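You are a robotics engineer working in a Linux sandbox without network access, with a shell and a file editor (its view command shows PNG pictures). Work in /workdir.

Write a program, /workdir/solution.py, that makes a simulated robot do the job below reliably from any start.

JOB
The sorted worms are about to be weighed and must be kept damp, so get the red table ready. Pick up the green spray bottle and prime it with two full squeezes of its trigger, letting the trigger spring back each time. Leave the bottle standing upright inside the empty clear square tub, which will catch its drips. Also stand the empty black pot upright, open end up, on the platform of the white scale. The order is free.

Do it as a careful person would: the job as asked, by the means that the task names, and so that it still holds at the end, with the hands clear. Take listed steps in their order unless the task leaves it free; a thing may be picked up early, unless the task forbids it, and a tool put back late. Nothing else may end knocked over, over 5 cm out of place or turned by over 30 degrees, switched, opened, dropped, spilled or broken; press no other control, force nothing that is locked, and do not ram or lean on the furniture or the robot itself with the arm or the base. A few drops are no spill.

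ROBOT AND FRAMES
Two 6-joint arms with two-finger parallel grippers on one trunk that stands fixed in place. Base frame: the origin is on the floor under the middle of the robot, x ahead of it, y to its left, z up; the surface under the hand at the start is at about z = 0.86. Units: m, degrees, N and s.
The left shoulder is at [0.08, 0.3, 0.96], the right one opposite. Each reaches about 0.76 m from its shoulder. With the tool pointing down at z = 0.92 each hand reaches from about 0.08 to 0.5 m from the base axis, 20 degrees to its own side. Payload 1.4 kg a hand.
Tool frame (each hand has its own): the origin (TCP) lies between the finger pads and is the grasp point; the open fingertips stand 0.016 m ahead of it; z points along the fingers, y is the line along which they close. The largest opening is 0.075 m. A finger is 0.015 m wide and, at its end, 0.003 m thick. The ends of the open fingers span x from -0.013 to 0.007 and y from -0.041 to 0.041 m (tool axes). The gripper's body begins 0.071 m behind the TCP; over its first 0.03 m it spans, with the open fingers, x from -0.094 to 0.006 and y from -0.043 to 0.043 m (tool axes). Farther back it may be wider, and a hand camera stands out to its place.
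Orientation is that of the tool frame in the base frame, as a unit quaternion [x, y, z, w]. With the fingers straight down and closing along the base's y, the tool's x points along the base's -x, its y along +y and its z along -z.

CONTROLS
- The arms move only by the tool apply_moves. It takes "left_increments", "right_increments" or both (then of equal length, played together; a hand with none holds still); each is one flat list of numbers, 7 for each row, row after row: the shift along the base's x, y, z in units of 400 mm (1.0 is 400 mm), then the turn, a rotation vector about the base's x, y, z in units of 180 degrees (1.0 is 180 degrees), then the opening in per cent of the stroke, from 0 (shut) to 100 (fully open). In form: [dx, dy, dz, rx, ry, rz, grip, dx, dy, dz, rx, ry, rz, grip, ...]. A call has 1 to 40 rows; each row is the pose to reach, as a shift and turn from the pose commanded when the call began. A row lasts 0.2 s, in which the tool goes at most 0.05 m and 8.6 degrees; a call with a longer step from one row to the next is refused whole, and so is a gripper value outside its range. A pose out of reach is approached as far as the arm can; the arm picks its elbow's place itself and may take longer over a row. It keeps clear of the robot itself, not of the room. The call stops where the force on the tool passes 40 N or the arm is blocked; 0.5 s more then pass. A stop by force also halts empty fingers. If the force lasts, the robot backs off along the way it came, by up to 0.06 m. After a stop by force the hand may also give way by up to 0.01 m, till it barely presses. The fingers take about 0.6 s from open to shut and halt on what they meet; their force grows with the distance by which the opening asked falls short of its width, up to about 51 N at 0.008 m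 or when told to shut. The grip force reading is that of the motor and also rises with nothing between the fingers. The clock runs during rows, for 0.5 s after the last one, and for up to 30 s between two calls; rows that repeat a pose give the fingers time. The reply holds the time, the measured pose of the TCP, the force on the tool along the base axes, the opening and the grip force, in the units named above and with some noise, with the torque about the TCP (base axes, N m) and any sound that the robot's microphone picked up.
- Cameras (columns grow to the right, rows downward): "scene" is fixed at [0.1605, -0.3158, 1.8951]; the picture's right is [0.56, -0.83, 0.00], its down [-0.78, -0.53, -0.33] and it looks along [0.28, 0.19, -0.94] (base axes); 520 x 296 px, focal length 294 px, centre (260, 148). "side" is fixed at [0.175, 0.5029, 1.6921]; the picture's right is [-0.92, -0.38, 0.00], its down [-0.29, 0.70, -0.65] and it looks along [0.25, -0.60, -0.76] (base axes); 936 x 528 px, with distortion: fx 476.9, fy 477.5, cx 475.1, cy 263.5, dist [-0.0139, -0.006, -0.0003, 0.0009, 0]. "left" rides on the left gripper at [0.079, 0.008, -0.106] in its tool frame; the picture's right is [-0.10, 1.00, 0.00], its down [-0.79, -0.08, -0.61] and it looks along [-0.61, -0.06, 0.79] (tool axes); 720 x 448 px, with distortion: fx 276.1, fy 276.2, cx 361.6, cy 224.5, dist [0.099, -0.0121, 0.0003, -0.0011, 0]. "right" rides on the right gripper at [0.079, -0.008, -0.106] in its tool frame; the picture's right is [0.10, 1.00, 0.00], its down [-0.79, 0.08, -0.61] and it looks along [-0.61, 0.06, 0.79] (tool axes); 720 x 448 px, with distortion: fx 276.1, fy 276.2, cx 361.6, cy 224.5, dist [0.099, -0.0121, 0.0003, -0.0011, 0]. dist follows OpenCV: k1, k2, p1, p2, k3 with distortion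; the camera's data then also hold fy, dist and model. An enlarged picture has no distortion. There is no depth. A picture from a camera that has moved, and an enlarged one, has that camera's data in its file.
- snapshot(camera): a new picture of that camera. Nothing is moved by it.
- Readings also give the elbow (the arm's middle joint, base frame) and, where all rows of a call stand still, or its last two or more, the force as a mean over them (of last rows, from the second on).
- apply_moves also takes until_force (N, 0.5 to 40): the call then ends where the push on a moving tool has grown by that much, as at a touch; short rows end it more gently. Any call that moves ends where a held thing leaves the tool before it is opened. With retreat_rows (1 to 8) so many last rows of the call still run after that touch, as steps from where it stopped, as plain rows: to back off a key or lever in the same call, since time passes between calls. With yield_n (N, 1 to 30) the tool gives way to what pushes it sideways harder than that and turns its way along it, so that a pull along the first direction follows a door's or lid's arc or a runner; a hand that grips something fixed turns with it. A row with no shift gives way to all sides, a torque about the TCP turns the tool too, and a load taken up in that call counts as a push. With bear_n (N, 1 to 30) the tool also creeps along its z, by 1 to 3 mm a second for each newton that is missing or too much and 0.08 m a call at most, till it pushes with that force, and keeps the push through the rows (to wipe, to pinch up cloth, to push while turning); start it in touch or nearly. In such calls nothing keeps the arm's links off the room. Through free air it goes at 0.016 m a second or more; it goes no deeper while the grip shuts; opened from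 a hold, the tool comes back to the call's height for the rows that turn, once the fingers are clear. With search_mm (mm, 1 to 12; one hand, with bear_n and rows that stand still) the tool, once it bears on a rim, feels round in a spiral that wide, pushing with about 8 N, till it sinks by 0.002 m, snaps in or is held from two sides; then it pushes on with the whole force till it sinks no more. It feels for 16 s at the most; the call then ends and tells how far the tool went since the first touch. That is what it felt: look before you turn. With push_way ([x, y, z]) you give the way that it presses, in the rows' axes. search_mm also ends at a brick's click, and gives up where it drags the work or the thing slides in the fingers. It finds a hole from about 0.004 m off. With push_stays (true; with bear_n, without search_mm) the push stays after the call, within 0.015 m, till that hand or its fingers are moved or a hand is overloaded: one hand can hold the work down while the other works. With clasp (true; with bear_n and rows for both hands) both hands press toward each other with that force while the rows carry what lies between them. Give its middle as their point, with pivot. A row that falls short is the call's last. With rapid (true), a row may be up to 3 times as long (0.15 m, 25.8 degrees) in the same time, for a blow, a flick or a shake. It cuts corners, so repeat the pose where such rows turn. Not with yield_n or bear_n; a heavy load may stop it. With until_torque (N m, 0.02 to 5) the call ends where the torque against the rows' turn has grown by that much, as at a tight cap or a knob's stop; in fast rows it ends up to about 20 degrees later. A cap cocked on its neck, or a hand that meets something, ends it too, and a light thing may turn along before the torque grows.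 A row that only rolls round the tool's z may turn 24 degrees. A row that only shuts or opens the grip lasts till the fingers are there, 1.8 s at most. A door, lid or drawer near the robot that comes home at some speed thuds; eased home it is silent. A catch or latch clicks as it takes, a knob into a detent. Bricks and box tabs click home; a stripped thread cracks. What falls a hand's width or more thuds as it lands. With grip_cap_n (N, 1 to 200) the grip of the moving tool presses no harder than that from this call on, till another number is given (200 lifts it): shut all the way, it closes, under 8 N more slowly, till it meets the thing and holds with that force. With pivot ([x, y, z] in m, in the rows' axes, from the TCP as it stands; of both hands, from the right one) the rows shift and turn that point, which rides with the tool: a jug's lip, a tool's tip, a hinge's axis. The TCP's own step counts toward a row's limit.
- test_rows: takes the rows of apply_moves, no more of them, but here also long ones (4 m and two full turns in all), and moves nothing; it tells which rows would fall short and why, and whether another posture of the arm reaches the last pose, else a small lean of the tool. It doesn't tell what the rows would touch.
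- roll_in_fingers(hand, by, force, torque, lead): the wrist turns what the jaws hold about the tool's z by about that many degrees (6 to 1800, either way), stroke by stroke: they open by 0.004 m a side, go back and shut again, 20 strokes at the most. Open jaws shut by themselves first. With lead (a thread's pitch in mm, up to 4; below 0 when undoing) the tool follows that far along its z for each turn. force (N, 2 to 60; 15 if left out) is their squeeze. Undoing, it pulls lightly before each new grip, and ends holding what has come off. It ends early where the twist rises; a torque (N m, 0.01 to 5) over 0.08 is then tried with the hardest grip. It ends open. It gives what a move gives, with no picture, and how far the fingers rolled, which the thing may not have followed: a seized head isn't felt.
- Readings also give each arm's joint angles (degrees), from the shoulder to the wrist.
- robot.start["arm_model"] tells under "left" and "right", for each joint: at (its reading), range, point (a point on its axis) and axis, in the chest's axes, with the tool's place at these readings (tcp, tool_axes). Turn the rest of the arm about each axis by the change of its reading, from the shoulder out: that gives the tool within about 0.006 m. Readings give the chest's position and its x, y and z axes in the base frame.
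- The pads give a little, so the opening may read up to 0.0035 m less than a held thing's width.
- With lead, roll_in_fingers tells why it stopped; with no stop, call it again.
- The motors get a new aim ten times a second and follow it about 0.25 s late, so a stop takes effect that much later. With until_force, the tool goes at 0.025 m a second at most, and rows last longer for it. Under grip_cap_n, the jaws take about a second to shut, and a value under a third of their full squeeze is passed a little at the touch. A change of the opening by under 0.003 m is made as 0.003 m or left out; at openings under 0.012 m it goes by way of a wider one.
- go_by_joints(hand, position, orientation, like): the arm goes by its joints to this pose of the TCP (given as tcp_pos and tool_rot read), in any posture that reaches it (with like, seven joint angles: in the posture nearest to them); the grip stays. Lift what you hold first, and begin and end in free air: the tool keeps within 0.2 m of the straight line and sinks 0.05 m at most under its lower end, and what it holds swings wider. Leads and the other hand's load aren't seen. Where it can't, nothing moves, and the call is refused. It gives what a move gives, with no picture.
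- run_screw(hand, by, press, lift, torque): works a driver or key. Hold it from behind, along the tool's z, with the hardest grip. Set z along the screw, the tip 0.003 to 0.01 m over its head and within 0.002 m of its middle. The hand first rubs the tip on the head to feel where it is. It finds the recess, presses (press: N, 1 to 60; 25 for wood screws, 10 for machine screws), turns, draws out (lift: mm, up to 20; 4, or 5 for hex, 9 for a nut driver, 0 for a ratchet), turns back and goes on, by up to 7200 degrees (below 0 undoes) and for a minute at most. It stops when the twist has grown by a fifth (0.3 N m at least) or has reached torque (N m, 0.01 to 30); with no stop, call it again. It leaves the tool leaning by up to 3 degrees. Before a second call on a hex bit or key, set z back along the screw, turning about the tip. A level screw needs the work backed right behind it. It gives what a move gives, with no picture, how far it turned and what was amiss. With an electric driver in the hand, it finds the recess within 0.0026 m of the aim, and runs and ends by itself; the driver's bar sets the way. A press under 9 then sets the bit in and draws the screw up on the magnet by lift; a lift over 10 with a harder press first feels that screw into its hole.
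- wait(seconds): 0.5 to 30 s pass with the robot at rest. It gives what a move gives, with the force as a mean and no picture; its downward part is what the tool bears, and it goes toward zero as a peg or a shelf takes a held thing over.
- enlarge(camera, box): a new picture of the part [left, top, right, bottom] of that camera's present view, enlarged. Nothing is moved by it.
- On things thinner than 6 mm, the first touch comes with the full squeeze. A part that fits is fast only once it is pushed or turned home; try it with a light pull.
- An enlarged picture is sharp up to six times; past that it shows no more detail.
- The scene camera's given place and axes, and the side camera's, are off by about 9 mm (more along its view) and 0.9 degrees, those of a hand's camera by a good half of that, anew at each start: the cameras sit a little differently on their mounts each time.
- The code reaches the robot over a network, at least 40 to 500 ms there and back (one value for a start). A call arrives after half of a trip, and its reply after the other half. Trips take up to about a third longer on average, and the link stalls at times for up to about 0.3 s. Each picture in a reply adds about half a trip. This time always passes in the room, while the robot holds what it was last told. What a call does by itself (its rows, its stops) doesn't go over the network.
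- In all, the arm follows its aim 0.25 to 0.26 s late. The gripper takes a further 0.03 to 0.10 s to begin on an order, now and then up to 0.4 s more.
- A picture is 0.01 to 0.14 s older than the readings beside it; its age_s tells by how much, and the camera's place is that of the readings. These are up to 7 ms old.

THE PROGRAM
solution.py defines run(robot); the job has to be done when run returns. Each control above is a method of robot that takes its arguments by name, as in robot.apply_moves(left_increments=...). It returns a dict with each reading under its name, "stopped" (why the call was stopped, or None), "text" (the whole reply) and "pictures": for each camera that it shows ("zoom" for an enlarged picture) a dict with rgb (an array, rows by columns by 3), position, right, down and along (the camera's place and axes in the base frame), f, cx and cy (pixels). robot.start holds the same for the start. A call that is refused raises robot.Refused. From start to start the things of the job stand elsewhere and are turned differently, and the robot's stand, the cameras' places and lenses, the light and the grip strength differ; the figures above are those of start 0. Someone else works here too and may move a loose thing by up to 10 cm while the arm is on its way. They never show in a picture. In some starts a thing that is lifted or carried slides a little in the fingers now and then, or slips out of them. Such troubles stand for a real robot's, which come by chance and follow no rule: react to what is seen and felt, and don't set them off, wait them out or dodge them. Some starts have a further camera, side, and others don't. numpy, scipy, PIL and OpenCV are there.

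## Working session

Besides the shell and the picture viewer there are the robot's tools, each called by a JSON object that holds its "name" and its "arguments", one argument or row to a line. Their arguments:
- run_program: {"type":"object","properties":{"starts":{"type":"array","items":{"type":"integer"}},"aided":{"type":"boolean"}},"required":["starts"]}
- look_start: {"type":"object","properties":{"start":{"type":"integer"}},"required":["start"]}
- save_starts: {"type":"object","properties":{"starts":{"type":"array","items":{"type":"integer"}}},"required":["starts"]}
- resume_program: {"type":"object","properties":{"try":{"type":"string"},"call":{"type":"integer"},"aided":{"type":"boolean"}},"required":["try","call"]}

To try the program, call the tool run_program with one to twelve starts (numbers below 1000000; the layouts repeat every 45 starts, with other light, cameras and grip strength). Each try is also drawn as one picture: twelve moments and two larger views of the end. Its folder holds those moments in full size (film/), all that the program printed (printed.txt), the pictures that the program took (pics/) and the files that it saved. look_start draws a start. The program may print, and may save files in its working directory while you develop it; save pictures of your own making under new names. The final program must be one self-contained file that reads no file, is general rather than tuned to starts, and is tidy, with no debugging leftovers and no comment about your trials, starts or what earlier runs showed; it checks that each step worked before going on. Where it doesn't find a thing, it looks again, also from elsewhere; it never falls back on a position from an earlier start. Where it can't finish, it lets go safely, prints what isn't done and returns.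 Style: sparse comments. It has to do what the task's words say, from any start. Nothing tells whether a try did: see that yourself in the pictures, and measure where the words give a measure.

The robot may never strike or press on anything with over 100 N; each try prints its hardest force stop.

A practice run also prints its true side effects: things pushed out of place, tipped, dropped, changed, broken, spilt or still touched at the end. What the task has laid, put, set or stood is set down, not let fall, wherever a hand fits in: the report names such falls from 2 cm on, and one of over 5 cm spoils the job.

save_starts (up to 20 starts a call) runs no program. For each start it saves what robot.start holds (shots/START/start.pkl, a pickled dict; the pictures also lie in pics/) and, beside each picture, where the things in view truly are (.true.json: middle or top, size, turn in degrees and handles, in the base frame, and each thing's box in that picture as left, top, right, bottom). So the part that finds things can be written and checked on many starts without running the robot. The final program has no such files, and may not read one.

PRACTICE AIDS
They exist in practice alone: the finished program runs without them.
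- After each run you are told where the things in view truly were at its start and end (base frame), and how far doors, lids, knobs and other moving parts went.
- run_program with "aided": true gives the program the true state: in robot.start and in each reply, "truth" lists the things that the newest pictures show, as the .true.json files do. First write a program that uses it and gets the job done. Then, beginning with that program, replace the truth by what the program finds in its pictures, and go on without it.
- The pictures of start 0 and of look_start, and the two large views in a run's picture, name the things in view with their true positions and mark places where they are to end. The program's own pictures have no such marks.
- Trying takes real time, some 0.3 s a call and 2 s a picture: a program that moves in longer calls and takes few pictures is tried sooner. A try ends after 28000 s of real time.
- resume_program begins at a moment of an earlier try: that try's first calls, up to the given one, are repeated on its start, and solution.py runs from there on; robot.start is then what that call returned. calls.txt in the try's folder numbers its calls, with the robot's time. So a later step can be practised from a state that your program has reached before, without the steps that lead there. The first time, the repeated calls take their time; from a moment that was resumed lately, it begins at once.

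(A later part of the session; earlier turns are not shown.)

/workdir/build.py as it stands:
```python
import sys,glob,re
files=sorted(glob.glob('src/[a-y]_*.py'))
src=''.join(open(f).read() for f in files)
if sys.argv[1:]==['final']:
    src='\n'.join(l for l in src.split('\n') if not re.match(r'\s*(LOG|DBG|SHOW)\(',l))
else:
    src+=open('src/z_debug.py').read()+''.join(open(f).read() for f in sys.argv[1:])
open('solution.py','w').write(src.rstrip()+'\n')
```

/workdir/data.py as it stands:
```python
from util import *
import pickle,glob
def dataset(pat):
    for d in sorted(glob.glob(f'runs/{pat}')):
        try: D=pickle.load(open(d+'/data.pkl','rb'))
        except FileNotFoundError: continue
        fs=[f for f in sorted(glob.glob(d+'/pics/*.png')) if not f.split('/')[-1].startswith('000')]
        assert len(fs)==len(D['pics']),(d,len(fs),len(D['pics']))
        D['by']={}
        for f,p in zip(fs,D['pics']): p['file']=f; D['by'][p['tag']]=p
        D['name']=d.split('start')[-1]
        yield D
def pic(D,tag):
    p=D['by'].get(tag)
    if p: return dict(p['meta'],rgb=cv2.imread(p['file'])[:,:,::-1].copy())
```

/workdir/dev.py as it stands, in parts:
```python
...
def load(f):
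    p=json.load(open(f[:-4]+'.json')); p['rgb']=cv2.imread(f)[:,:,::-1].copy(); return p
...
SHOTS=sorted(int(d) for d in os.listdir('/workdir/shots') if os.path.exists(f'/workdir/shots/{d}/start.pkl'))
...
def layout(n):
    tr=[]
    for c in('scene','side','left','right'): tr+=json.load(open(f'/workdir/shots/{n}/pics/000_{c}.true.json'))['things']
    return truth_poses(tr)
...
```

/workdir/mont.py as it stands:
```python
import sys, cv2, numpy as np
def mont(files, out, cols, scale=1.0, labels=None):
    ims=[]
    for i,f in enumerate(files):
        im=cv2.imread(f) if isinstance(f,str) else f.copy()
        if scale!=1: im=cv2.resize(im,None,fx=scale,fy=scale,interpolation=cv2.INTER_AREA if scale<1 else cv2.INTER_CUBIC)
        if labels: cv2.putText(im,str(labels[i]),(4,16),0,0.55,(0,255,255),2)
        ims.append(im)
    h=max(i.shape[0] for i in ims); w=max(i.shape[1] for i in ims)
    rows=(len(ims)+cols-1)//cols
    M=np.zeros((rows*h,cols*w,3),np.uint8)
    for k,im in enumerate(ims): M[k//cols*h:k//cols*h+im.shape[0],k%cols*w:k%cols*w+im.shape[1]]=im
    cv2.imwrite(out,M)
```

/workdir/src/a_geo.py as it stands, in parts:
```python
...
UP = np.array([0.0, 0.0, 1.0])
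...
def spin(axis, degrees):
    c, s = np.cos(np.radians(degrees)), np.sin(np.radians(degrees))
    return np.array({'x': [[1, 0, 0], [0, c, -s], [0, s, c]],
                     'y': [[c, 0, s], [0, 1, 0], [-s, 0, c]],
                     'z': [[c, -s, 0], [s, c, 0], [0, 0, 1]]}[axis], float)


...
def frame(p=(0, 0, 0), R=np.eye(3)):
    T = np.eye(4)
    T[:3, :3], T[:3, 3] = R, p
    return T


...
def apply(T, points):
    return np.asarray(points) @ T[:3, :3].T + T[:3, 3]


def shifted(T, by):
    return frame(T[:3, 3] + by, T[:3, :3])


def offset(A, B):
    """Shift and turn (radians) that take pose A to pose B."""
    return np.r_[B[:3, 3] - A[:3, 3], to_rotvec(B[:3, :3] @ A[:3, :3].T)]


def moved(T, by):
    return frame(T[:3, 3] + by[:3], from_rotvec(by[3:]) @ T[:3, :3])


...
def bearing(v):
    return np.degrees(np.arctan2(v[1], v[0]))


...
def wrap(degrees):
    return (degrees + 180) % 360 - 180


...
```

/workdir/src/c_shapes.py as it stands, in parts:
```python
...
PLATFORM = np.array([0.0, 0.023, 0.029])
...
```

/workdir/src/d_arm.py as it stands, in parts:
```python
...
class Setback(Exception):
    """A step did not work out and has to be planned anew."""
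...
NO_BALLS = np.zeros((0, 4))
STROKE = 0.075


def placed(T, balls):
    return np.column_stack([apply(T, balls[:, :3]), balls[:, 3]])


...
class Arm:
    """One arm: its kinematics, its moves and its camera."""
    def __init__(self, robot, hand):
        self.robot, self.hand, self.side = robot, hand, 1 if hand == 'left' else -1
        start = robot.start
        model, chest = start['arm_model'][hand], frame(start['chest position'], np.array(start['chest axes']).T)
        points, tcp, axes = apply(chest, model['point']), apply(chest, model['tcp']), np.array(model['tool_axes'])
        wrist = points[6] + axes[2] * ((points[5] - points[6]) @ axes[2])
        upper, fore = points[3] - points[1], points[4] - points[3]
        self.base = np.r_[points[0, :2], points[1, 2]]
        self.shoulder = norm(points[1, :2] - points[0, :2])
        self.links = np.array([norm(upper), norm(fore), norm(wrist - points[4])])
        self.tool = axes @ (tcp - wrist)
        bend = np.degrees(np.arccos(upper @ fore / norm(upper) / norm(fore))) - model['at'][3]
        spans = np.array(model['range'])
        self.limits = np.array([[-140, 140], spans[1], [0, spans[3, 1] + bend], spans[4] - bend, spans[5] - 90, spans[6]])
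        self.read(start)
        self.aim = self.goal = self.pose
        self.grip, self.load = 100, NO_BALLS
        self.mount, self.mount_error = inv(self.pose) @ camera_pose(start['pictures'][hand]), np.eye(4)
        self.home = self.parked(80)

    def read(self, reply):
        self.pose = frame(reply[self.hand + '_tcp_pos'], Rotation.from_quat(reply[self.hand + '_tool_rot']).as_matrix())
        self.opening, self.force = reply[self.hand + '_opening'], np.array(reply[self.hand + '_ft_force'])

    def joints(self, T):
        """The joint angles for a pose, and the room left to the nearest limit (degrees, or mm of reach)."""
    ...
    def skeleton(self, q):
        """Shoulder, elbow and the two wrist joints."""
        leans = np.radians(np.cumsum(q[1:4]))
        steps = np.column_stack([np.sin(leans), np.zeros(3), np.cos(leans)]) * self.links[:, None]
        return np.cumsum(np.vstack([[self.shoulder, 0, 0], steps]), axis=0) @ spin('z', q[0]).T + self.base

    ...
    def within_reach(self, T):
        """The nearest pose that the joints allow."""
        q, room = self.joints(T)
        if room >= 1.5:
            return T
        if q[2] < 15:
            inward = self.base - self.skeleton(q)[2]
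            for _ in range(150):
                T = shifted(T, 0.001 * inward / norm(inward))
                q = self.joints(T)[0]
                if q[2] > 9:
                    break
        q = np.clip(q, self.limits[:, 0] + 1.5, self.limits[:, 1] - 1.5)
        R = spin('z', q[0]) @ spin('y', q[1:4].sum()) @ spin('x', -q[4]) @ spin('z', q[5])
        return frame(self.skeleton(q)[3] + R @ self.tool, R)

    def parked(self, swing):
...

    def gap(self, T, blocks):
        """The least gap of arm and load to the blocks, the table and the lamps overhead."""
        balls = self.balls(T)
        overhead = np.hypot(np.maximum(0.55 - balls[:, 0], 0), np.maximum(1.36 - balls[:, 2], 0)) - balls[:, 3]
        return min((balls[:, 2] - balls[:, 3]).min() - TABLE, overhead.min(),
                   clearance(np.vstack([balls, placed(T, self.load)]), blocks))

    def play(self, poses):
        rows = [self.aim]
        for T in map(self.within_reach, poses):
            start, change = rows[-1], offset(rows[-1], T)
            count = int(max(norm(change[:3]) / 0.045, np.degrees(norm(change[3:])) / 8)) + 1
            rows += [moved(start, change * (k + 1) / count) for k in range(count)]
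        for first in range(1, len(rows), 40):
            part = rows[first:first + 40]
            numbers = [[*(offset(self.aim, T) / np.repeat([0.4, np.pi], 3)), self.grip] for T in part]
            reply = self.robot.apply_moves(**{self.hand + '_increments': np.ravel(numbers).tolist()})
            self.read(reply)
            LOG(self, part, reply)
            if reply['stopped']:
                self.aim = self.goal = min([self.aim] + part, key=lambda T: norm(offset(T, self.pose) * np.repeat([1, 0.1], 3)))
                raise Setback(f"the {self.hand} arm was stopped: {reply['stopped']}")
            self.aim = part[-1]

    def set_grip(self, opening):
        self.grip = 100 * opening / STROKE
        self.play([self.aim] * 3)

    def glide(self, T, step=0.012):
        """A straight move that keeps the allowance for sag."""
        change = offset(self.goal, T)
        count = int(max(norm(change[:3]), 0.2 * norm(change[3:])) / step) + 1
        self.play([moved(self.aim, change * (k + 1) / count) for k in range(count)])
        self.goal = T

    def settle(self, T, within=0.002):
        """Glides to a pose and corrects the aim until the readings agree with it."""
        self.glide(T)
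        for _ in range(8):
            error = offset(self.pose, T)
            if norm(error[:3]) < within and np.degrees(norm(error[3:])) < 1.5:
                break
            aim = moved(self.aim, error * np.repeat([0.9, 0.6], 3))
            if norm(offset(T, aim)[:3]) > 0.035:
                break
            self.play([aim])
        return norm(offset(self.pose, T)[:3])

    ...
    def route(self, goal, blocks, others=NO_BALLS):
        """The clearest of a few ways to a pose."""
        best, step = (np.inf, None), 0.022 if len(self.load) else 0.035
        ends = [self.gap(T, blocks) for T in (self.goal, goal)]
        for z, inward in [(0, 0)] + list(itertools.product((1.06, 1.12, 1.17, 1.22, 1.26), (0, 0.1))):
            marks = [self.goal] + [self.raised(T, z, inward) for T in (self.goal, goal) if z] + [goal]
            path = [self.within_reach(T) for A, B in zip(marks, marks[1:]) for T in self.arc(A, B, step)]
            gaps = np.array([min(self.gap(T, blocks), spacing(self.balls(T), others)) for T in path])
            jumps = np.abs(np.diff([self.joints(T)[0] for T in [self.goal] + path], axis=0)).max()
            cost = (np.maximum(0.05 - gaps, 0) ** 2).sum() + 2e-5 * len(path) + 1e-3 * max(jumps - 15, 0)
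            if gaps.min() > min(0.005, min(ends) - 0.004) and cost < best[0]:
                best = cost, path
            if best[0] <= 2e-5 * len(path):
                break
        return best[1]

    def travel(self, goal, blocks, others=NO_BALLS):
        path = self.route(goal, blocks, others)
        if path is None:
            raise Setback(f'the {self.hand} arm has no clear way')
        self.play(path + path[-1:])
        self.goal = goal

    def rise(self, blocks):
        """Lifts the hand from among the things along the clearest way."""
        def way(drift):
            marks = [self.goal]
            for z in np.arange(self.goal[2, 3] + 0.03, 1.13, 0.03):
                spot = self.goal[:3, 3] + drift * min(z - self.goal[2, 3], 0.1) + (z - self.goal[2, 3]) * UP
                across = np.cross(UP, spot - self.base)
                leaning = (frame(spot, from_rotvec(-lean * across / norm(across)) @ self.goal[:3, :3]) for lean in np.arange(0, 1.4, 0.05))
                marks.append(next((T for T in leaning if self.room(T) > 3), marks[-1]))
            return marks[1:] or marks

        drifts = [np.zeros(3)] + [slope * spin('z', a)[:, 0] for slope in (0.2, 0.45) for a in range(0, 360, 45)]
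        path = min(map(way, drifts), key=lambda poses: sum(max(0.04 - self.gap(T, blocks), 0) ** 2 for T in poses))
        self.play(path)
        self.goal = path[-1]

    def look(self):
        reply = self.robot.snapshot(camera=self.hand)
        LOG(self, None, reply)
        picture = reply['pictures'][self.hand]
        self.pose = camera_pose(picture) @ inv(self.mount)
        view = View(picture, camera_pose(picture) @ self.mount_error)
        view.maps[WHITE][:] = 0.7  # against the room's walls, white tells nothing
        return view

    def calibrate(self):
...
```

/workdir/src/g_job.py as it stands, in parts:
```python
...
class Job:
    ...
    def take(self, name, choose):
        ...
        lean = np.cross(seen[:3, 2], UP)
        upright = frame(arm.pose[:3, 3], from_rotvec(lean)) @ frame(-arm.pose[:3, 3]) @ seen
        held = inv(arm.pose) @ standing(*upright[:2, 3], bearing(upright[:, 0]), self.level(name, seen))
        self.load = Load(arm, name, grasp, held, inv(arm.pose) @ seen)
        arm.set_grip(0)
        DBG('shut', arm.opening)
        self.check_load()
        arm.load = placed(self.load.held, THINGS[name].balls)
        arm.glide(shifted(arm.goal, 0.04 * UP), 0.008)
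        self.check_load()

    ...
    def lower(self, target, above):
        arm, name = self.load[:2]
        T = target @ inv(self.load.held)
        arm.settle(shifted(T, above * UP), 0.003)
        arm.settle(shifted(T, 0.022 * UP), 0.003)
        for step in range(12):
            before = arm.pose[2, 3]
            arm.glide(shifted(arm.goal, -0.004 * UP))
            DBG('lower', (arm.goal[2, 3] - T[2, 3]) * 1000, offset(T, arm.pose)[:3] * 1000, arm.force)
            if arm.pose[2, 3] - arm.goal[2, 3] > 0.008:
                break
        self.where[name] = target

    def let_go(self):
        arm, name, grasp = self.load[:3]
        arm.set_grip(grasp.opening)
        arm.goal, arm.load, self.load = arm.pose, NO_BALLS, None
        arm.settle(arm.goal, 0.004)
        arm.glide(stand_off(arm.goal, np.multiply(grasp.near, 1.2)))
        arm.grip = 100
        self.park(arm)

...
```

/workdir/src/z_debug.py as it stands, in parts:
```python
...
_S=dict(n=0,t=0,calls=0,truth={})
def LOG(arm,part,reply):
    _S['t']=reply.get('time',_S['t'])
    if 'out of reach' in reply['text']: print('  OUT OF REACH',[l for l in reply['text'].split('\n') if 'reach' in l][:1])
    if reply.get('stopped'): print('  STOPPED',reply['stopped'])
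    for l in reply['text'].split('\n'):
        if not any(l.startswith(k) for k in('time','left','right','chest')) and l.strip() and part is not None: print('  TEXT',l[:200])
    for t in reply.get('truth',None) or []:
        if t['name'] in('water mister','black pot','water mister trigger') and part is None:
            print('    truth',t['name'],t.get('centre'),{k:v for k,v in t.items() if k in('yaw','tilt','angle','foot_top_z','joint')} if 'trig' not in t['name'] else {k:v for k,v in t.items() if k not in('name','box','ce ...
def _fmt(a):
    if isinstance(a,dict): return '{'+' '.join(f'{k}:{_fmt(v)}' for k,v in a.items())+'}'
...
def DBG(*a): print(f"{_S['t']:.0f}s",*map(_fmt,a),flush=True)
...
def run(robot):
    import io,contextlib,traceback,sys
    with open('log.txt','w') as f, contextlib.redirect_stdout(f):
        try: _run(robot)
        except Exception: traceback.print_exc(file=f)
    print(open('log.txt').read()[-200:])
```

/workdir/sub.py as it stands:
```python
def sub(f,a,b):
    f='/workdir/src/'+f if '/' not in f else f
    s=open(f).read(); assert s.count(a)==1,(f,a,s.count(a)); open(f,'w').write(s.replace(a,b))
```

View /workdir/view/m.jpg

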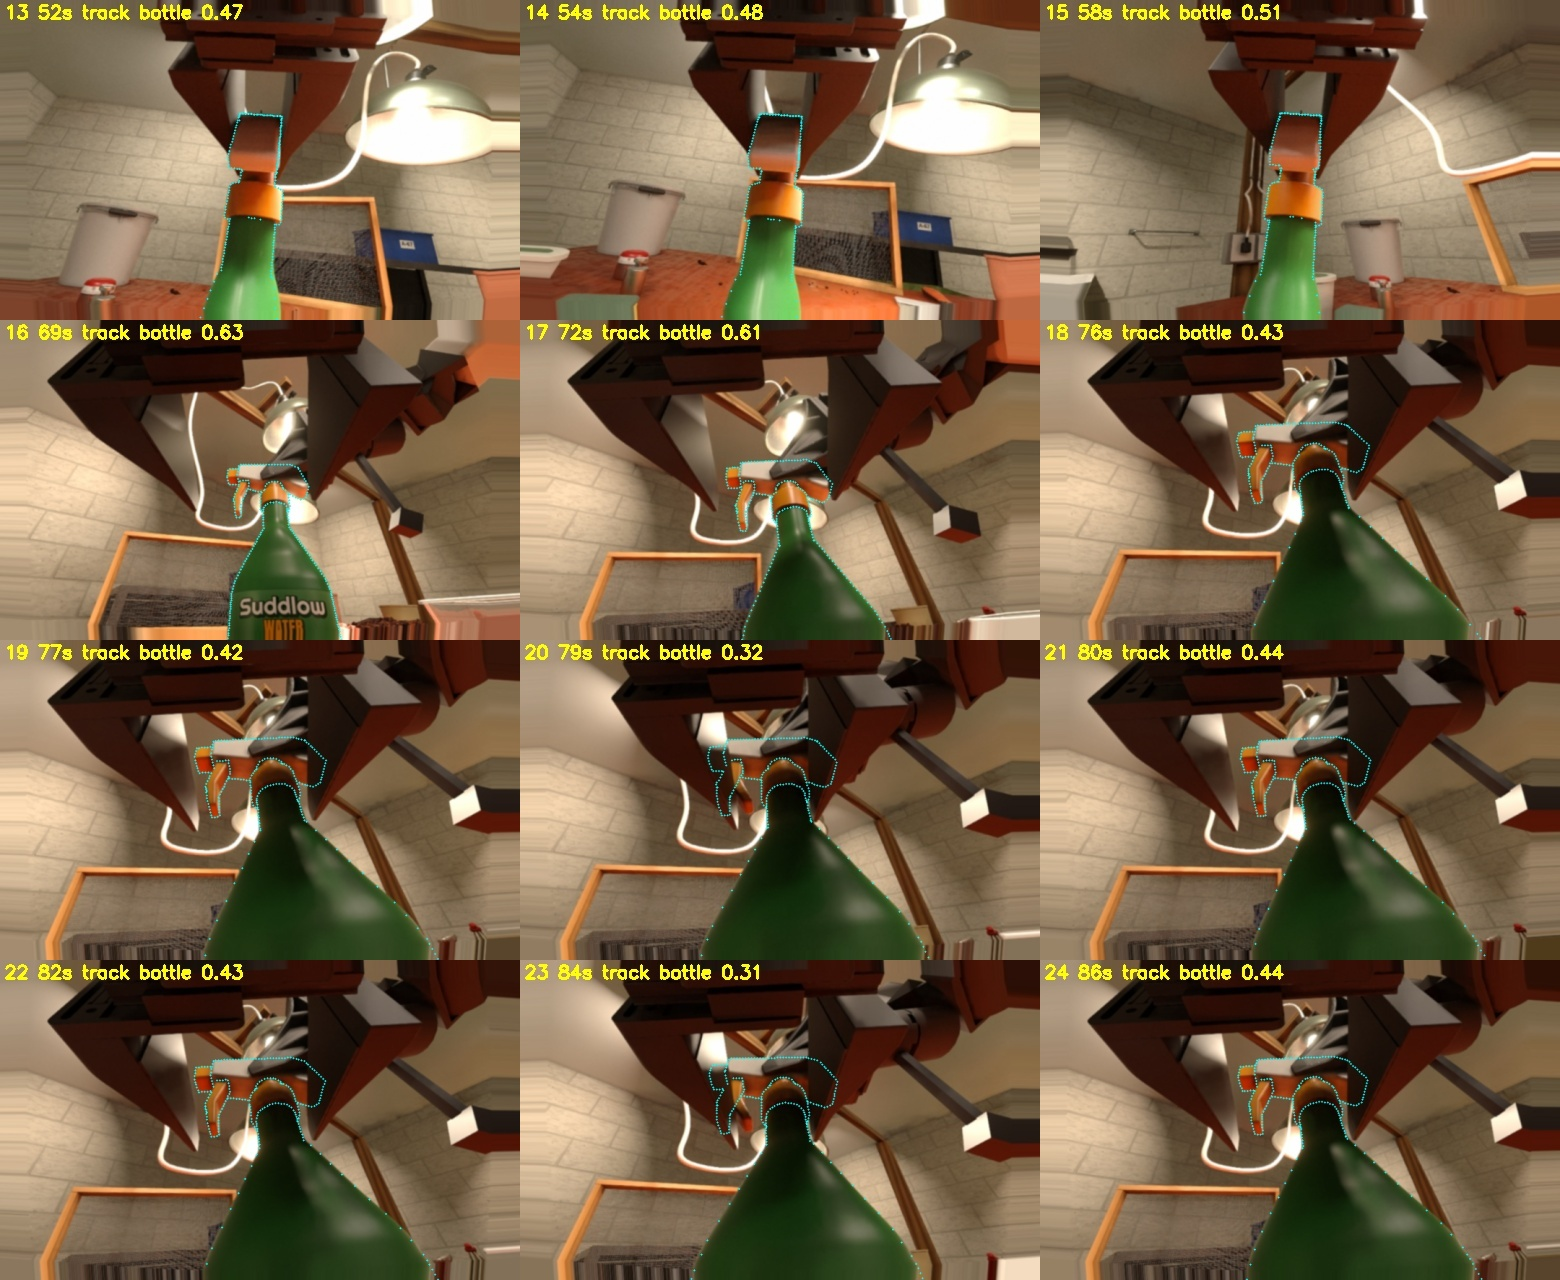

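View /workdir/runs/015_start12/film.png

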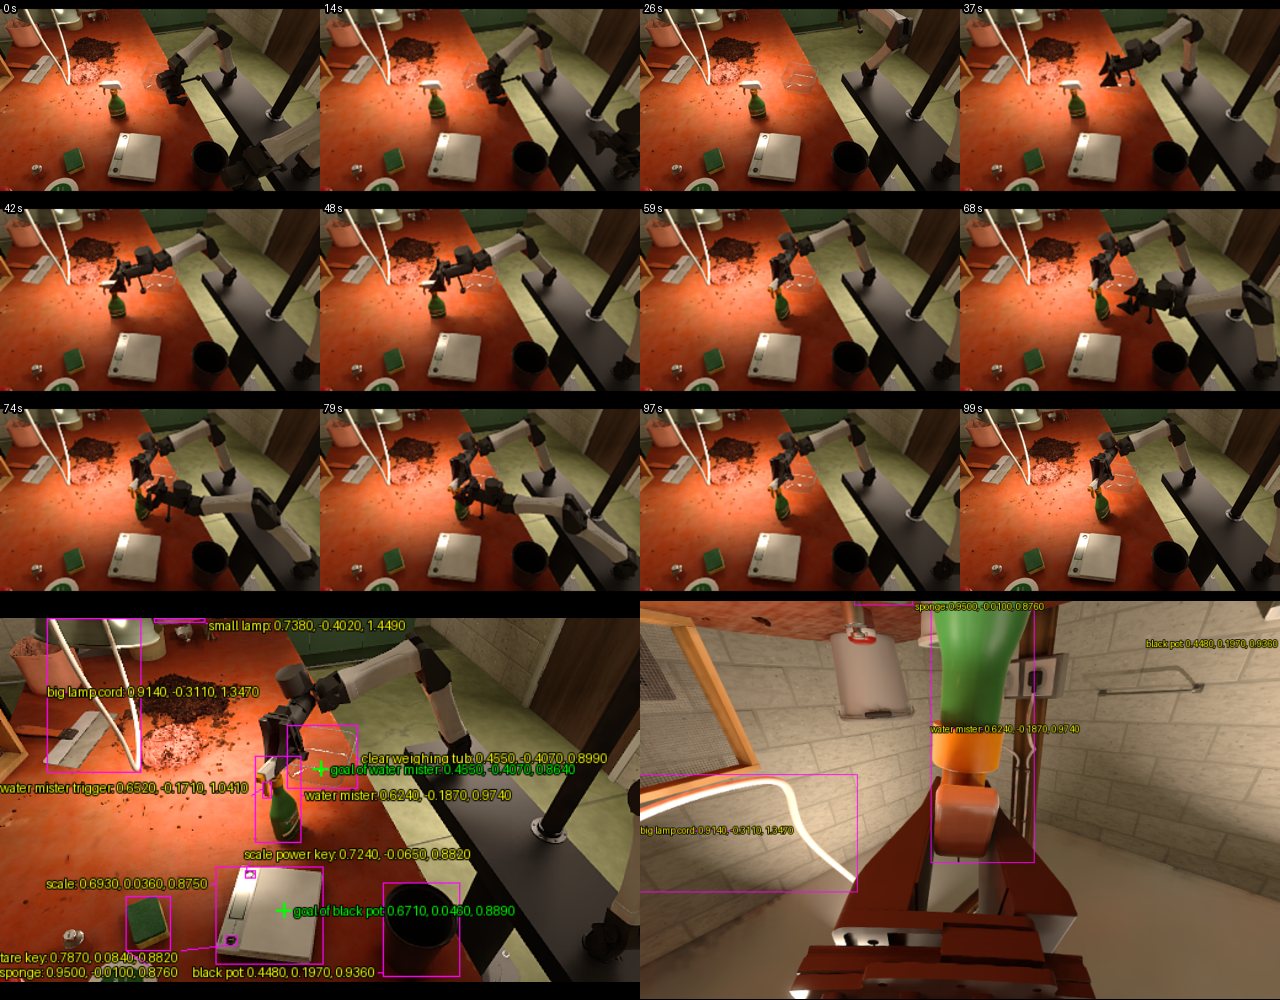

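```bash
cd /workdir && sed -n 1,3p runs/015_start12/calls.txt | cut -c1-300; sed -n 26,45p runs/015_start12/calls.txt | cut -c1-260; grep -n "truth water mister \[" runs/015_start12/log.txt | cut -c1-150
```

```text
1 14.2 s apply_moves
2 17.4 s apply_moves
3 17.5 s snapshot
26 44.5 s apply_moves
27 45.3 s apply_moves
28 46.1 s apply_moves
29 46.9 s apply_moves
30 47.7 s apply_moves
31 48.5 s apply_moves
32 49.3 s apply_moves
33 50.2 s apply_moves
34 50.3 s snapshot
35 52.1 s apply_moves
36 52.2 s snapshot
37 54.3 s apply_moves
38 54.4 s snapshot
39 58.2 s apply_moves
40 58.3 s snapshot
41 59.4 s apply_moves
42 68.2 s apply_moves
43 69.4 s apply_moves
44 69.5 s snapshot
45 71.4 s apply_moves
1:    truth water mister [0.74, -0.225, 0.972] {'yaw': 173.0, 'tilt': 0, 'foot_top_z': [0.86, 1.085]}
5:    truth water mister [0.74, -0.225, 0.972] {'yaw': 173.0, 'tilt': 0, 'foot_top_z': [0.86, 1.085]}
18:    truth water mister [0.74, -0.225, 0.972] {'yaw': 173.0, 'tilt': 0, 'foot_top_z': [0.86, 1.085]}
23:    truth water mister [0.74, -0.225, 0.972] {'yaw': 173.0, 'tilt': 0, 'foot_top_z': [0.86, 1.085]}
27:    truth water mister [0.74, -0.225, 0.972] {'yaw': 173.0, 'tilt': 0, 'foot_top_z': [0.86, 1.085]}
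32:    truth water mister [0.74, -0.225, 0.972] {'yaw': 173.0, 'tilt': 0, 'foot_top_z': [0.86, 1.085]}
38:    truth water mister [0.74, -0.226, 0.973] {'yaw': 173.0, 'tilt': 0, 'foot_top_z': [0.86, 1.085]}
43:    truth water mister [0.72, -0.23, 0.974] {'yaw': 173.0, 'tilt': 7, 'foot_top_z': [0.856, 1.092]}
48:    truth water mister [0.624, -0.185, 0.974] {'yaw': -132.0, 'tilt': 7, 'foot_top_z': [0.858, 1.09]}
53:    truth water mister [0.624, -0.185, 0.974] {'yaw': -134.0, 'tilt': 8, 'foot_top_z': [0.859, 1.089]}
57:    truth water mister [0.624, -0.185, 0.974] {'yaw': -134.0, 'tilt': 8, 'foot_top_z': [0.859, 1.089]}
61:    truth water mister [0.624, -0.185, 0.974] {'yaw': -134.0, 'tilt': 8, 'foot_top_z': [0.859, 1.089]}
66:    truth water mister [0.624, -0.185, 0.974] {'yaw': -134.0, 'tilt': 8, 'foot_top_z': [0.859, 1.089]}
73:    truth water mister [0.625, -0.185, 0.975] {'yaw': -134.0, 'tilt': 7, 'foot_top_z': [0.86, 1.09]}
77:    truth water mister [0.624, -0.186, 0.974] {'yaw': -134.0, 'tilt': 8, 'foot_top_z': [0.859, 1.089]}
81:    truth water mister [0.624, -0.186, 0.974] {'yaw': -134.0, 'tilt': 8, 'foot_top_z': [0.859, 1.089]}
88:    truth water mister [0.625, -0.186, 0.975] {'yaw': -134.0, 'tilt': 8, 'foot_top_z': [0.86, 1.09]}
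92:    truth water mister [0.624, -0.187, 0.974] {'yaw': -134.0, 'tilt': 8, 'foot_top_z': [0.859, 1.089]}
```

```bash
cd /workdir && python3 - <<'EOF'
from sub import sub
sub('d_arm.py',"""STROKE = 0.075
""","""STROKE = 0.075
GIVE = np.degrees(1 / np.array([80, 80, 10]))  # degrees per N m of shoulder, elbow and wrist
""")
sub('d_arm.py',"""        self.grip, self.load = 100, NO_BALLS
""","""        self.grip, self.load, self.weight, self.trim = 100, NO_BALLS, 0.0, np.zeros(6)
""")
sub('d_arm.py',"""        q = np.clip(q, self.limits[:, 0] + 1.5, self.limits[:, 1] - 1.5)
        R = spin('z', q[0]) @ spin('y', q[1:4].sum()) @ spin('x', -q[4]) @ spin('z', q[5])
        return frame(self.skeleton(q)[3] + R @ self.tool, R)
""","""        return self.tool_at(q)

    def tool_at(self, q):
        q = np.clip(q, self.limits[:, 0] + 1.5, self.limits[:, 1] - 1.5)
        R = spin('z', q[0]) @ spin('y', q[1:4].sum()) @ spin('x', -q[4]) @ spin('z', q[5])
        return frame(self.skeleton(q)[3] + R @ self.tool, R)

    def braced(self, T, weight):
        \"\"\"The aim from which the soft joints sag to a pose under a weight.\"\"\"
        T = self.within_reach(T)
        q = self.joints(T)[0]
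        q[1:4] -= weight * GIVE * ((T[:3, 3] - self.skeleton(q)[:3]) @ spin('z', q[0])[:, 0])
        return self.tool_at(q)
""")
sub('d_arm.py',"""    def gap(self, T, blocks):
        \"\"\"The least gap of arm and load to the blocks, the table and the lamps overhead.\"\"\"
""","""    def gap(self, T, blocks, load=NO_BALLS):
        \"\"\"The least gap of the arm and a load to the blocks, the table and the lamps overhead.\"\"\"
""")
sub('d_arm.py',"placed(T, self.load)]), blocks))","placed(T, load)]), blocks))")
sub('d_arm.py',"ends = [self.gap(T, blocks) for T","ends = [self.gap(T, blocks, self.load) for T")
sub('d_arm.py',"min(self.gap(T, blocks), spacing","min(self.gap(T, blocks, self.load), spacing")
sub('d_arm.py',"""    def play(self, poses):
        rows = [self.aim]
        for T in map(self.within_reach, poses):
            start, change = rows[-1], offset(rows[-1], T)
""","""    def play(self, poses, weight=None):
        \"\"\"Moves through poses, bracing by and by for another weight if one is given.\"\"\"
        weights = np.linspace(self.weight, self.weight if weight is None else weight, len(poses) + 1)[1:]
        rows, self.goal, self.weight = [self.aim], poses[-1], weights[-1]
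        for T, weight in zip(poses, weights):
            start, change = rows[-1], offset(rows[-1], self.braced(moved(T, self.trim), weight))
""")
sub('d_arm.py',"""                self.aim = self.goal = min([self.aim] + part, key=lambda T: norm(offset(T, self.pose) * np.repeat([1, 0.1], 3)))
""","""                self.goal, self.trim = self.pose, np.zeros(6)
                aim = self.braced(self.pose, self.weight)
                self.aim = min([self.aim] + part, key=lambda T: norm(offset(T, aim) * np.repeat([1, 0.1], 3)))
""")
sub('d_arm.py',"self.play([self.aim] * 3)","self.play([self.goal] * 3)")
sub('d_arm.py',"""    def glide(self, T, step=0.012):
        \"\"\"A straight move that keeps the allowance for sag.\"\"\"
        change = offset(self.goal, T)
        count = int(max(norm(change[:3]), 0.2 * norm(change[3:])) / step) + 1
        self.play([moved(self.aim, change * (k + 1) / count) for k in range(count)])
        self.goal = T
""","""    def glide(self, T, step=0.012, weight=None):
        change = offset(self.goal, T)
        count = int(max(norm(change[:3]), 0.2 * norm(change[3:]), 0 if weight is None else 0.008 * abs(weight - self.weight)) / step)
        self.play([moved(self.goal, change * (k + 1) / (count + 1)) for k in range(count)] + [T], weight)
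""")
sub('d_arm.py',"""            aim = moved(self.aim, error * np.repeat([0.9, 0.6], 3))
            if norm(offset(T, aim)[:3]) > 0.035:
                break
            self.play([aim])
""","""            trim = self.trim + error * np.repeat([0.9, 0.6], 3)
            if norm(trim[:3]) > 0.035:
                break
            self.trim = trim
            self.play([T])
""")
sub('d_arm.py',"""        self.play(path + path[-1:])
        self.goal = goal
""","""        self.trim = np.zeros(6)
        self.play(path + [goal])
""")
sub('d_arm.py',"""        self.play(path)
        self.goal = path[-1]
""","""        self.play(path)

    def lift(self):
        \"\"\"Takes up a thing's weight until it rises.\"\"\"
        start = self.goal
        for weight in np.arange(0.5, 8, 0.5):
            self.glide(shifted(start, 0.02 * UP), 0.008, weight)
            DBG('lift', weight, offset(start, self.pose)[:3] * 1000, np.degrees(offset(start, self.pose)[3:]), self.force)
            if self.pose[2, 3] > start[2, 3] + 0.015:
                break
        self.glide(shifted(start, 0.04 * UP))
""")
sub('g_job.py',"""        arm.glide(shifted(arm.goal, 0.04 * UP), 0.008)
""","""        arm.lift()
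""")
sub('g_job.py',"""        for step in range(12):
            before = arm.pose[2, 3]
            arm.glide(shifted(arm.goal, -0.004 * UP))
            DBG('lower', (arm.goal[2, 3] - T[2, 3]) * 1000, offset(T, arm.pose)[:3] * 1000, arm.force)
            if arm.pose[2, 3] - arm.goal[2, 3] > 0.008:
                break
""","""        arm.glide(T, 0.005)
        DBG('lower', offset(T, arm.pose)[:3] * 1000, np.degrees(offset(T, arm.pose)[3:]), arm.force)
        arm.glide(T, 0.005, 0.0)
        for step in range(8):
            DBG('lower', (arm.goal[2, 3] - T[2, 3]) * 1000, offset(T, arm.pose)[:3] * 1000, np.degrees(offset(T, arm.pose)[3:]), arm.force)
            if arm.pose[2, 3] - arm.goal[2, 3] > 0.012:
                break
            arm.glide(shifted(arm.goal, -0.006 * UP))
""")
sub('g_job.py',"""        arm.set_grip(grasp.opening)
        arm.goal, arm.load, self.load = arm.pose, NO_BALLS, None
        arm.settle(arm.goal, 0.004)
""","""        arm.glide(arm.pose)
        arm.set_grip(grasp.opening)
        arm.load, self.load = NO_BALLS, None
        DBG('let go', offset(arm.goal, arm.pose)[:3] * 1000)
        arm.settle(arm.goal, 0.004)
""")
sub('z_debug.py',"""    if 'out of reach'""","""    if part is not None:
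        import pickle
        _S.setdefault('moves',[]).append(dict(t=_S['t'],hand=arm.hand,aim=arm.joints(part[-1])[0],read=arm.joints(arm.pose)[0],pose=arm.pose,goal=arm.goal,w=arm.weight,load=len(arm.load),force=arm.force,trim=arm.trim,opening=arm.opening,n=len(part),lever=(arm.pose[:3,3]-arm.skeleton(arm.joints(arm.pose)[0])[:3])@spin('z',arm.joints(arm.pose)[0][0])[:,0]))
        pickle.dump(_S['moves'],open('moves.pkl','wb'))
    if 'out of reach'""")
sub('z_debug.py',"""        if t['name'] in('water mister','black pot','water mister trigger') and part is None:
            print('    truth',t['name'],t.get('centre'),{k:v for k,v in t.items() if k in('yaw','tilt','angle','foot_top_z','joint')} if 'trig' not in t['name'] else {k:v for k,v in t.items() if k not in('name','box','centre','handles')})
""","""        if t['name'] in('water mister','black pot') and part is None:
            new=(t.get('centre'),t.get('yaw'),t.get('tilt'),t.get('foot_top_z'))
            if _S['truth'].get(t['name'])!=new: print('    truth',t['name'][:5],*new)
            _S['truth'][t['name']]=new
""")
sub('z_debug.py',"print(open('log.txt').read()[-200:])","print(open('log.txt').read().strip().split('\\n')[-1][-200:])")
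EOF
python3 build.py
```

```text
(no output)
```

{"name": "run_program", "arguments": {
  "starts": [12],
  "aided": true
}}

```text
start 12: the program ran to its end; ended at 54 s after 36 calls; force stops 0; side effects: mister is still touched; picture: runs/016_start12/film.png
truly, at the start (base frame, m): water mister middle [0.74, -0.225, 0.972], turned 173.0 degrees; water mister trigger middle [0.771, -0.229, 1.04], turned to -0.0 degrees (shut 0.0, open 20.0); weigh tub top [0.455, -0.407, 0.864], turned -31.0 degrees; black pot middle [0.448, 0.197, 0.936], turned -10.0 degrees; scale platform top [0.671, 0.046, 0.889], turned 67.0 degrees; clear weighing tub middle [0.455, -0.407, 0.899], turned -31.0 degrees; scale power key middle [0.724, -0.065, 0.882], slid to -0.0 (shut 0.0, open 0.002); scale middle [0.693, 0.036, 0.875], turned 67.0 degrees
truly, at the end (base frame, m): water mister middle [0.737, -0.226, 0.973], turned 173.0 degrees; water mister trigger middle [0.77, -0.229, 1.04], turned to -0.0 degrees (shut 0.0, open 20.0); weigh tub top [0.455, -0.407, 0.864], turned -31.0 degrees; black pot middle [0.448, 0.197, 0.936], turned -10.0 degrees; scale platform top [0.671, 0.046, 0.889], turned 67.0 degrees; scale power key middle [0.724, -0.065, 0.882], slid to -0.0 (shut 0.0, open 0.002); scale middle [0.693, 0.036, 0.875], turned 67.0 degrees; big lamp cord middle [0.914, -0.311, 1.347]; sponge middle [0.95, -0.01, 0.876]; tare key middle [0.787, 0.084, 0.882], slid to -0.0 (shut 0.0, open 0.002); clear weighing tub middle [0.455, -0.407, 0.899], turned -31.0 degrees; small lamp middle [0.738, -0.402, 1.449], turned to 0.0 degrees (shut -30.0, open 30.0)
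truly, parts that move: water mister trigger turns from 0 (shut) to 20 (open) degrees: -0 at the start, -0 to -0 on the way, -0 at the end; scale power key slides from 0 (shut) to 2 (open) mm: -0 at the start, -0 to -0 on the way, -0 at the end; tare key slides from 0 (shut) to 2 (open) mm: -0 at the start, -0 to -0 on the way, -0 at the end; small lamp turns from -30 (shut) to 30 (open) degrees: 0 at the start, 0 to 0 on the way, 0 at the end
<run_path>.Setback: the right arm was stopped: stopped in row 1 (right hand): the arm was blocked; the commanded pose is now the measured one
```

```bash
cd /workdir && tail -n +14 runs/016_start12/log.txt | cut -c1-170
```

```text
   #9 track bottle 0.63 (0.739,-0.214,0.871 y-7 t4) d[ 4.  12.2 11.6]
38s take bottle right z0.205 a0 p15
   #10 track bottle 0.59 (0.749,-0.219,0.873 y-6 t6) d[ 9.9 -4.9  1. ]
   #11 track bottle 0.47 (0.747,-0.220,0.871 y-7 t5) d[-1.9 -1.2 -1.9]
43s grasp error [-0.5 -4.1 -1.4] [ 0.1  1.2 -0.5]
   #12 track bottle 0.50 (0.746,-0.219,0.870 y-7 t5) d[-1.4  0.6 -0.8]
44s grasp error [-2.1 -1.1 -0.4] [ 0.3  0.7 -0.1]
47s shut 0.0238
    truth water [0.741, -0.225, 0.972] 173.0 0 [0.86, 1.085]
   #13 track bottle 0.47 (0.742,-0.219,0.869 y-7 t5) d[-1.7  0.5 -0.4]
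47s load 0.0238 [-1.7  0.5 -0.4] [ 0.1  0.6 -0.2]
48s lift 0.5 [2.1 1.4 1.2] [-0.5  1.5  0.2] [-13.4  -2.1  -5. ]
49s lift 1 [1.9 0.7 1.9] [-0.4  1.7  0.2] [-6.3 -0.9 -3.8]
50s lift 1.5 [1.7 0.7 2.2] [-0.4  1.7  0.2] [-4.4 -0.3 -2.8]
51s lift 2 [1.8 0.6 2.3] [-0.4  1.7  0.2] [-9.9 -1.2 -4.3]
52s lift 2.5 [1.8 1.2 2.8] [-0.4  1.7  0.2] [-2.3 -0.1 -2.4]
52s lift 3 [1.9 1.7 2.7] [-0.4  1.7  0.3] [-11.9  -1.9  -6.8]
53s lift 3.5 [1.2 1.6 4.1] [-0.4  1.7  0.3] [ 8.   2.2 -0.6]
  STOPPED stopped in row 1 (right hand): the arm was blocked; the commanded pose is now the measured one
  TEXT stops so far: 1
  TEXT stopped in row 1 (right hand): the arm was blocked; the commanded pose is now the measured one
Traceback (most recent call last):
  File "solution.py", line 1199, in run
    try: _run(robot)
         ~~~~^^^^^^^
  File "solution.py", line 1153, in run
    job.prime_and_stow()
    ~~~~~~~~~~~~~~~~~~^^
  File "solution.py", line 1097, in prime_and_stow
    self.take('bottle', choose)
    ~~~~~~~~~^^^^^^^^^^^^^^^^^^
  File "solution.py", line 1017, in take
    arm.lift()
    ~~~~~~~~^^
  File "solution.py", line 617, in lift
    self.glide(shifted(start, 0.02 * UP), 0.008, weight)
    ~~~~~~~~~~^^^^^^^^^^^^^^^^^^^^^^^^^^^^^^^^^^^^^^^^^^
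  File "solution.py", line 533, in glide
    self.play([moved(self.goal, change * (k + 1) / (count + 1)) for k in range(count)] + [T], weight)
    ~~~~~~~~~^^^^^^^^^^^^^^^^^^^^^^^^^^^^^^^^^^^^^^^^^^^^^^^^^^^^^^^^^^^^^^^^^^^^^^^^^^^^^^^^^^^^^^^^
  File "solution.py", line 523, in play
    raise Setback(f"the {self.hand} arm was stopped: {reply['stopped']}")
<run_path>.Setback: the right arm was stopped: stopped in row 1 (right hand): the arm was blocked; the commanded pose is now the measured one
```

```bash
cd /workdir && cat > mv.py <<'EOF'
import sys,pickle,glob,numpy as np
np.set_printoptions(precision=1,suppress=True,linewidth=220)
d=sorted(glob.glob('runs/'+sys.argv[1]+'*'))[-1]
for m in pickle.load(open(d+'/moves.pkl','rb')):
    if float(sys.argv[2])<=m['t']<=float(sys.argv[3]):
        print(f"{m['t']:.1f} {m['hand'][0]} n{m['n']} w{m['w']:.1f} read",m['read'],'aim-read',m['aim']-m['read'],'err',(m['pose'][:3,3]-m['goal'][:3,3])*1000,'F',m['force'],'lev',m['lever']*100)
EOF
python3 mv.py 016 30 60; tail -3 runs/016_start12/calls.txt; grep -rh "blocked" runs/0*/printed.txt | sort | uniq -c | head
```

```text
37.6 r n27 w0.0 read [ 15.6  13.2  82.2  11.3 -21.9   6.4] aim-read [ 0.2  0.8 -0.4 -0.7 -0.4 -0.1] err [-3.5 -2.2  1. ] F [-2.5 -1.2 -1. ] lev [51.9 45.9 20.8]
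39.2 r n3 w0.0 read [ 13.3  23.   73.2   6.8 -19.5   6.5] aim-read [-0.2  1.6 -1.8 -0.3  0.5  0.1] err [-7.8 -1.4  0.6] F [-6.3  0.2 -1.1] lev [57.1 46.8 21.7]
40.5 r n1 w0.0 read [ 12.5  23.5  73.1   3.4 -18.2   5.9] aim-read [-0.2  0.9  0.2 -0.7  0.4 -0.2] err [-2.9  0.2  7.9] F [-1.5  1.1  1.4] lev [57.8 47.3 22.2]
41.2 r n1 w0.0 read [ 12.3  24.3  73.6   2.1 -17.8   5.8] aim-read [-0.2  1.  -0.1 -0.3  0.4 -0.2] err [-0.1  0.2  0.8] F [-1.5  0.2  1.7] lev [58.1 47.2 22.3]
43.3 r n7 w0.0 read [  9.8  42.5  46.4  10.7 -15.1   5.4] aim-read [-0.2  0.8 -0.6  0.5  0.2 -0.4] err [ 0.7  1.4 -0.4] F [-11.8  -1.7  -3.3] lev [65.6 47.7 22.5]
44.5 r n1 w0.0 read [  9.5  42.8  46.   11.4 -15.1   5.5] aim-read [-0.2  0.9 -0.8  0.8  0.2  0.1] err [ 0.9  0.9 -0.4] F [-12.5  -1.4  -2.9] lev [65.6 47.6 22.4]
46.6 r n3 w0.0 read [  9.5  43.   45.3  12.3 -15.2   5.5] aim-read [-0.2  0.6 -0.1 -0.1  0.3  0.1] err [ 0.9  0.8 -0.7] F [-9.3 -0.9 -1.3] lev [65.6 47.6 22.3]
48.2 r n3 w0.5 read [  9.5  44.4  41.   17.  -15.    5.5] aim-read [-0.2 -0.6 -1.1 -0.6  0.1  0.1] err [  2.1   1.4 -18.8] F [-13.4  -2.1  -5. ] lev [65.7 47.2 22.1]
49.0 r n1 w1.0 read [  9.4  44.5  40.4  17.7 -15.    5.5] aim-read [-0.1 -0.9 -0.8 -1.9  0.   0.1] err [  1.9   0.7 -18.1] F [-6.3 -0.9 -3.8] lev [65.7 47.2 22. ]
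49.8 r n1 w1.5 read [  9.4  44.4  40.4  17.7 -15.    5.6] aim-read [-0.1 -1.1 -1.  -2.6  0.1 -0. ] err [  1.7   0.7 -17.8] F [-4.4 -0.3 -2.8] lev [65.6 47.2 22. ]
50.6 r n1 w2.0 read [  9.4  44.4  40.4  17.8 -15.    5.6] aim-read [-0.1 -1.3 -1.1 -3.3  0.1 -0. ] err [  1.8   0.6 -17.7] F [-9.9 -1.2 -4.3] lev [65.7 47.2 22. ]
51.5 r n1 w2.5 read [  9.5  44.5  40.2  17.9 -15.    5.5] aim-read [-0.2 -1.6 -1.1 -4.   0.1  0. ] err [  1.8   1.2 -17.2] F [-2.3 -0.1 -2.4] lev [65.7 47.2 22. ]
52.3 r n1 w3.0 read [  9.5  44.5  40.2  17.9 -14.9   5.6] aim-read [-0.2 -1.9 -1.2 -4.7  0.  -0. ] err [  1.9   1.7 -17.3] F [-11.9  -1.9  -6.8] lev [65.7 47.2 22.1]
53.1 r n1 w3.5 read [  9.5  44.3  40.2  18.1 -14.9   5.6] aim-read [-0.2 -1.9 -1.4 -5.5  0.  -0. ] err [  1.2   1.6 -15.9] F [ 8.   2.2 -0.6] lev [65.6 47.2 22.1]
54.4 r n1 w4.0 read [  9.5  44.5  40.3  18.  -15.1   5.5] aim-read [-0.2 -2.3 -1.7 -6.1  0.2  0.1] err [  1.4   1.4 -18.9] F [-2.2 -0.5 -0.2] lev [65.6 47.1 22. ]
34 52.3 s apply_moves
35 53.1 s apply_moves
36 54.4 s apply_moves
      1 <run_path>.Setback: the right arm was stopped: stopped in row 1 (right hand): the arm was blocked; the commanded pose is now the measured one
      1 blocked -0.01434480636792388
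```

```bash
cd /workdir && cat > t2.py <<'EOF'
from dev import *
for n in range(45):
    m=n if n in SHOTS else n+45
    if m not in SHOTS: continue
    w=layout(m); v=w['bottle'][:2,3]-[.06,-.3]; vl=w['bottle'][:2,3]-[.06,.3]
    sc=apply(w['scale'],PLATFORM)[:2]
    print(m,f"b d{norm(v):.2f} dl{norm(vl):.2f} a{wrap(bearing(w['bottle'][:,0])-bearing(v)):.0f} tub r{norm(w['tub'][:2,3]-[.06,-.3]):.2f} pot l{norm(w['pot'][:2,3]-[.06,.3]):.2f} sc l{norm(sc-[.06,.3]):.2f} r{norm(sc-[.06,-.3]):.2f}",end=' | ' if n%2==0 else '\n')
EOF
python3 t2.py
```

```text
0 b d0.68 dl0.82 a74 tub r0.39 pot l0.45 sc l0.51 r0.53 | 1 b d0.77 dl0.90 a71 tub r0.49 pot l0.42 sc l0.69 r0.76
2 b d0.78 dl0.90 a103 tub r0.47 pot l0.38 sc l0.58 r0.64 | 3 b d0.72 dl0.80 a172 tub r0.40 pot l0.35 sc l0.63 r0.70
4 b d0.59 dl0.71 a-90 tub r0.51 pot l0.40 sc l0.66 r0.77 | 50 b d0.59 dl0.71 a-122 tub r0.34 pot l0.39 sc l0.62 r0.69
6 b d0.64 dl0.71 a121 tub r0.45 pot l0.40 sc l0.73 r0.85 | 7 b d0.55 dl0.63 a-77 tub r0.33 pot l0.37 sc l0.57 r0.77
8 b d0.77 dl0.85 a-43 tub r0.50 pot l0.52 sc l0.61 r0.55 | 9 b d0.77 dl0.65 a-25 tub r0.35 pot l0.41 sc l0.56 r0.87
10 b d0.63 dl0.68 a57 tub r0.44 pot l0.43 sc l0.46 r0.56 | 11 b d0.55 dl0.63 a-117 tub r0.40 pot l0.47 sc l0.56 r0.69
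12 b d0.67 dl0.85 a-13 tub r0.41 pot l0.40 sc l0.66 r0.70 | 13 b d0.65 dl0.74 a-177 tub r0.42 pot l0.53 sc l0.51 r0.63
14 b d0.60 dl0.70 a-30 tub r0.38 pot l0.30 sc l0.62 r0.70 | 15 b d0.65 dl0.80 a102 tub r0.47 pot l0.42 sc l0.58 r0.60
16 b d0.69 dl0.81 a-102 tub r0.42 pot l0.41 sc l0.55 r0.51 | 17 b d0.68 dl0.88 a122 tub r0.46 pot l0.36 sc l0.57 r0.41
18 b d0.74 dl0.78 a80 tub r0.42 pot l0.38 sc l0.63 r0.82 | 20 b d0.63 dl0.74 a58 tub r0.43 pot l0.37 sc l0.62 r0.74 | 21 b d0.64 dl0.82 a-22 tub r0.36 pot l0.43 sc l0.70 r0.67
22 b d0.67 dl0.72 a-24 tub r0.45 pot l0.34 sc l0.58 r0.75 | 23 b d0.69 dl0.74 a-174 tub r0.43 pot l0.51 sc l0.66 r0.77
24 b d0.68 dl0.78 a82 tub r0.50 pot l0.51 sc l0.61 r0.68 | 25 b d0.63 dl0.77 a5 tub r0.45 pot l0.45 sc l0.65 r0.70
26 b d0.68 dl0.76 a-126 tub r0.44 pot l0.43 sc l0.65 r0.71 | 27 b d0.68 dl0.76 a-73 tub r0.40 pot l0.43 sc l0.47 r0.53
28 b d0.69 dl0.84 a39 tub r0.38 pot l0.39 sc l0.69 r0.70 | 29 b d0.68 dl0.72 a87 tub r0.42 pot l0.48 sc l0.45 r0.56
30 b d0.67 dl0.80 a159 tub r0.44 pot l0.34 sc l0.51 r0.51 | 31 b d0.69 dl0.72 a-41 tub r0.47 pot l0.56 sc l0.50 r0.57
32 b d0.61 dl0.78 a-1 tub r0.44 pot l0.39 sc l0.76 r0.77 | 33 b d0.68 dl0.77 a76 tub r0.52 pot l0.43 sc l0.67 r0.72
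34 b d0.77 dl0.89 a13 tub r0.51 pot l0.38 sc l0.73 r0.81 | 36 b d0.68 dl0.90 a133 tub r0.37 pot l0.47 sc l0.62 r0.51 | 37 b d0.69 dl0.78 a-170 tub r0.47 pot l0.39 sc l0.74 r0.81
38 b d0.61 dl0.75 a-168 tub r0.36 pot l0.33 sc l0.63 r0.70 | 40 b d0.77 dl0.83 a-107 tub r0.49 pot l0.60 sc l0.50 r0.58 | 41 b d0.65 dl0.77 a-81 tub r0.45 pot l0.40 sc l0.48 r0.56
42 b d0.64 dl0.74 a96 tub r0.44 pot l0.47 sc l0.72 r0.85 | 43 b d0.67 dl0.77 a73 tub r0.46 pot l0.43 sc l0.73 r0.79
44 b d0.65 dl0.71 a-91 tub r0.42 pot l0.40 sc l0.73 r0.83 | 
```

```bash
cd /workdir && python3 - <<'EOF'
from sub import sub
sub('d_arm.py',"""                self.goal, self.trim = self.pose, np.zeros(6)
                aim = self.braced(self.pose, self.weight)
                self.aim = min([self.aim] + part, key=lambda T: norm(offset(T, aim) * np.repeat([1, 0.1], 3)))
""","""                self.aim, self.goal, self.trim = self.pose, self.pose, np.zeros(6)
""")
sub('z_debug.py',"force=arm.force,","force=arm.force,torque=reply[arm.hand+'_wrist_torque'],")
EOF
cat > x1.py <<'EOF'
def _lift(self):
    start=self.goal
    def rep(tag):
        r=self.robot.snapshot(camera='side')
        t=[t for t in r['truth'] if t['name']=='water mister']
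        q=self.joints(self.pose)[0]
        DBG(tag,offset(self.goal,self.pose)[:3]*1000,np.degrees(offset(self.goal,self.pose)[3:]),'aim-read',self.joints(self.aim)[0]-q,'F',self.force,'read z',self.pose[2,3]-start[2,3],t and (t[0]['centre'],t[0]['tilt']))
    for k in range(1,11):
        self.glide(shifted(start,0.012*k*UP)); rep(f'up{k}')
    top=self.goal
    for dz in (0.03,-0.0):
        self.glide(shifted(top,dz*UP)); rep('z')
    for dx in (-0.1,-0.2,-0.1,0):
        self.glide(shifted(top,[dx,0,0])); rep(f'x{dx}')
    self.glide(shifted(top,[-.1,0,0]))
    for w in (1,2,3,4,5):
        self.glide(self.goal,weight=w); rep(f'w{w}')
    for dx in (-0.2,-0.1,0,-.1):
        self.glide(shifted(top,[dx,0,0])); rep(f'x{dx}')
    raise Setback('end')
Arm.lift=_lift
EOF
python3 build.py x1.py
```

```text
(no output)
```

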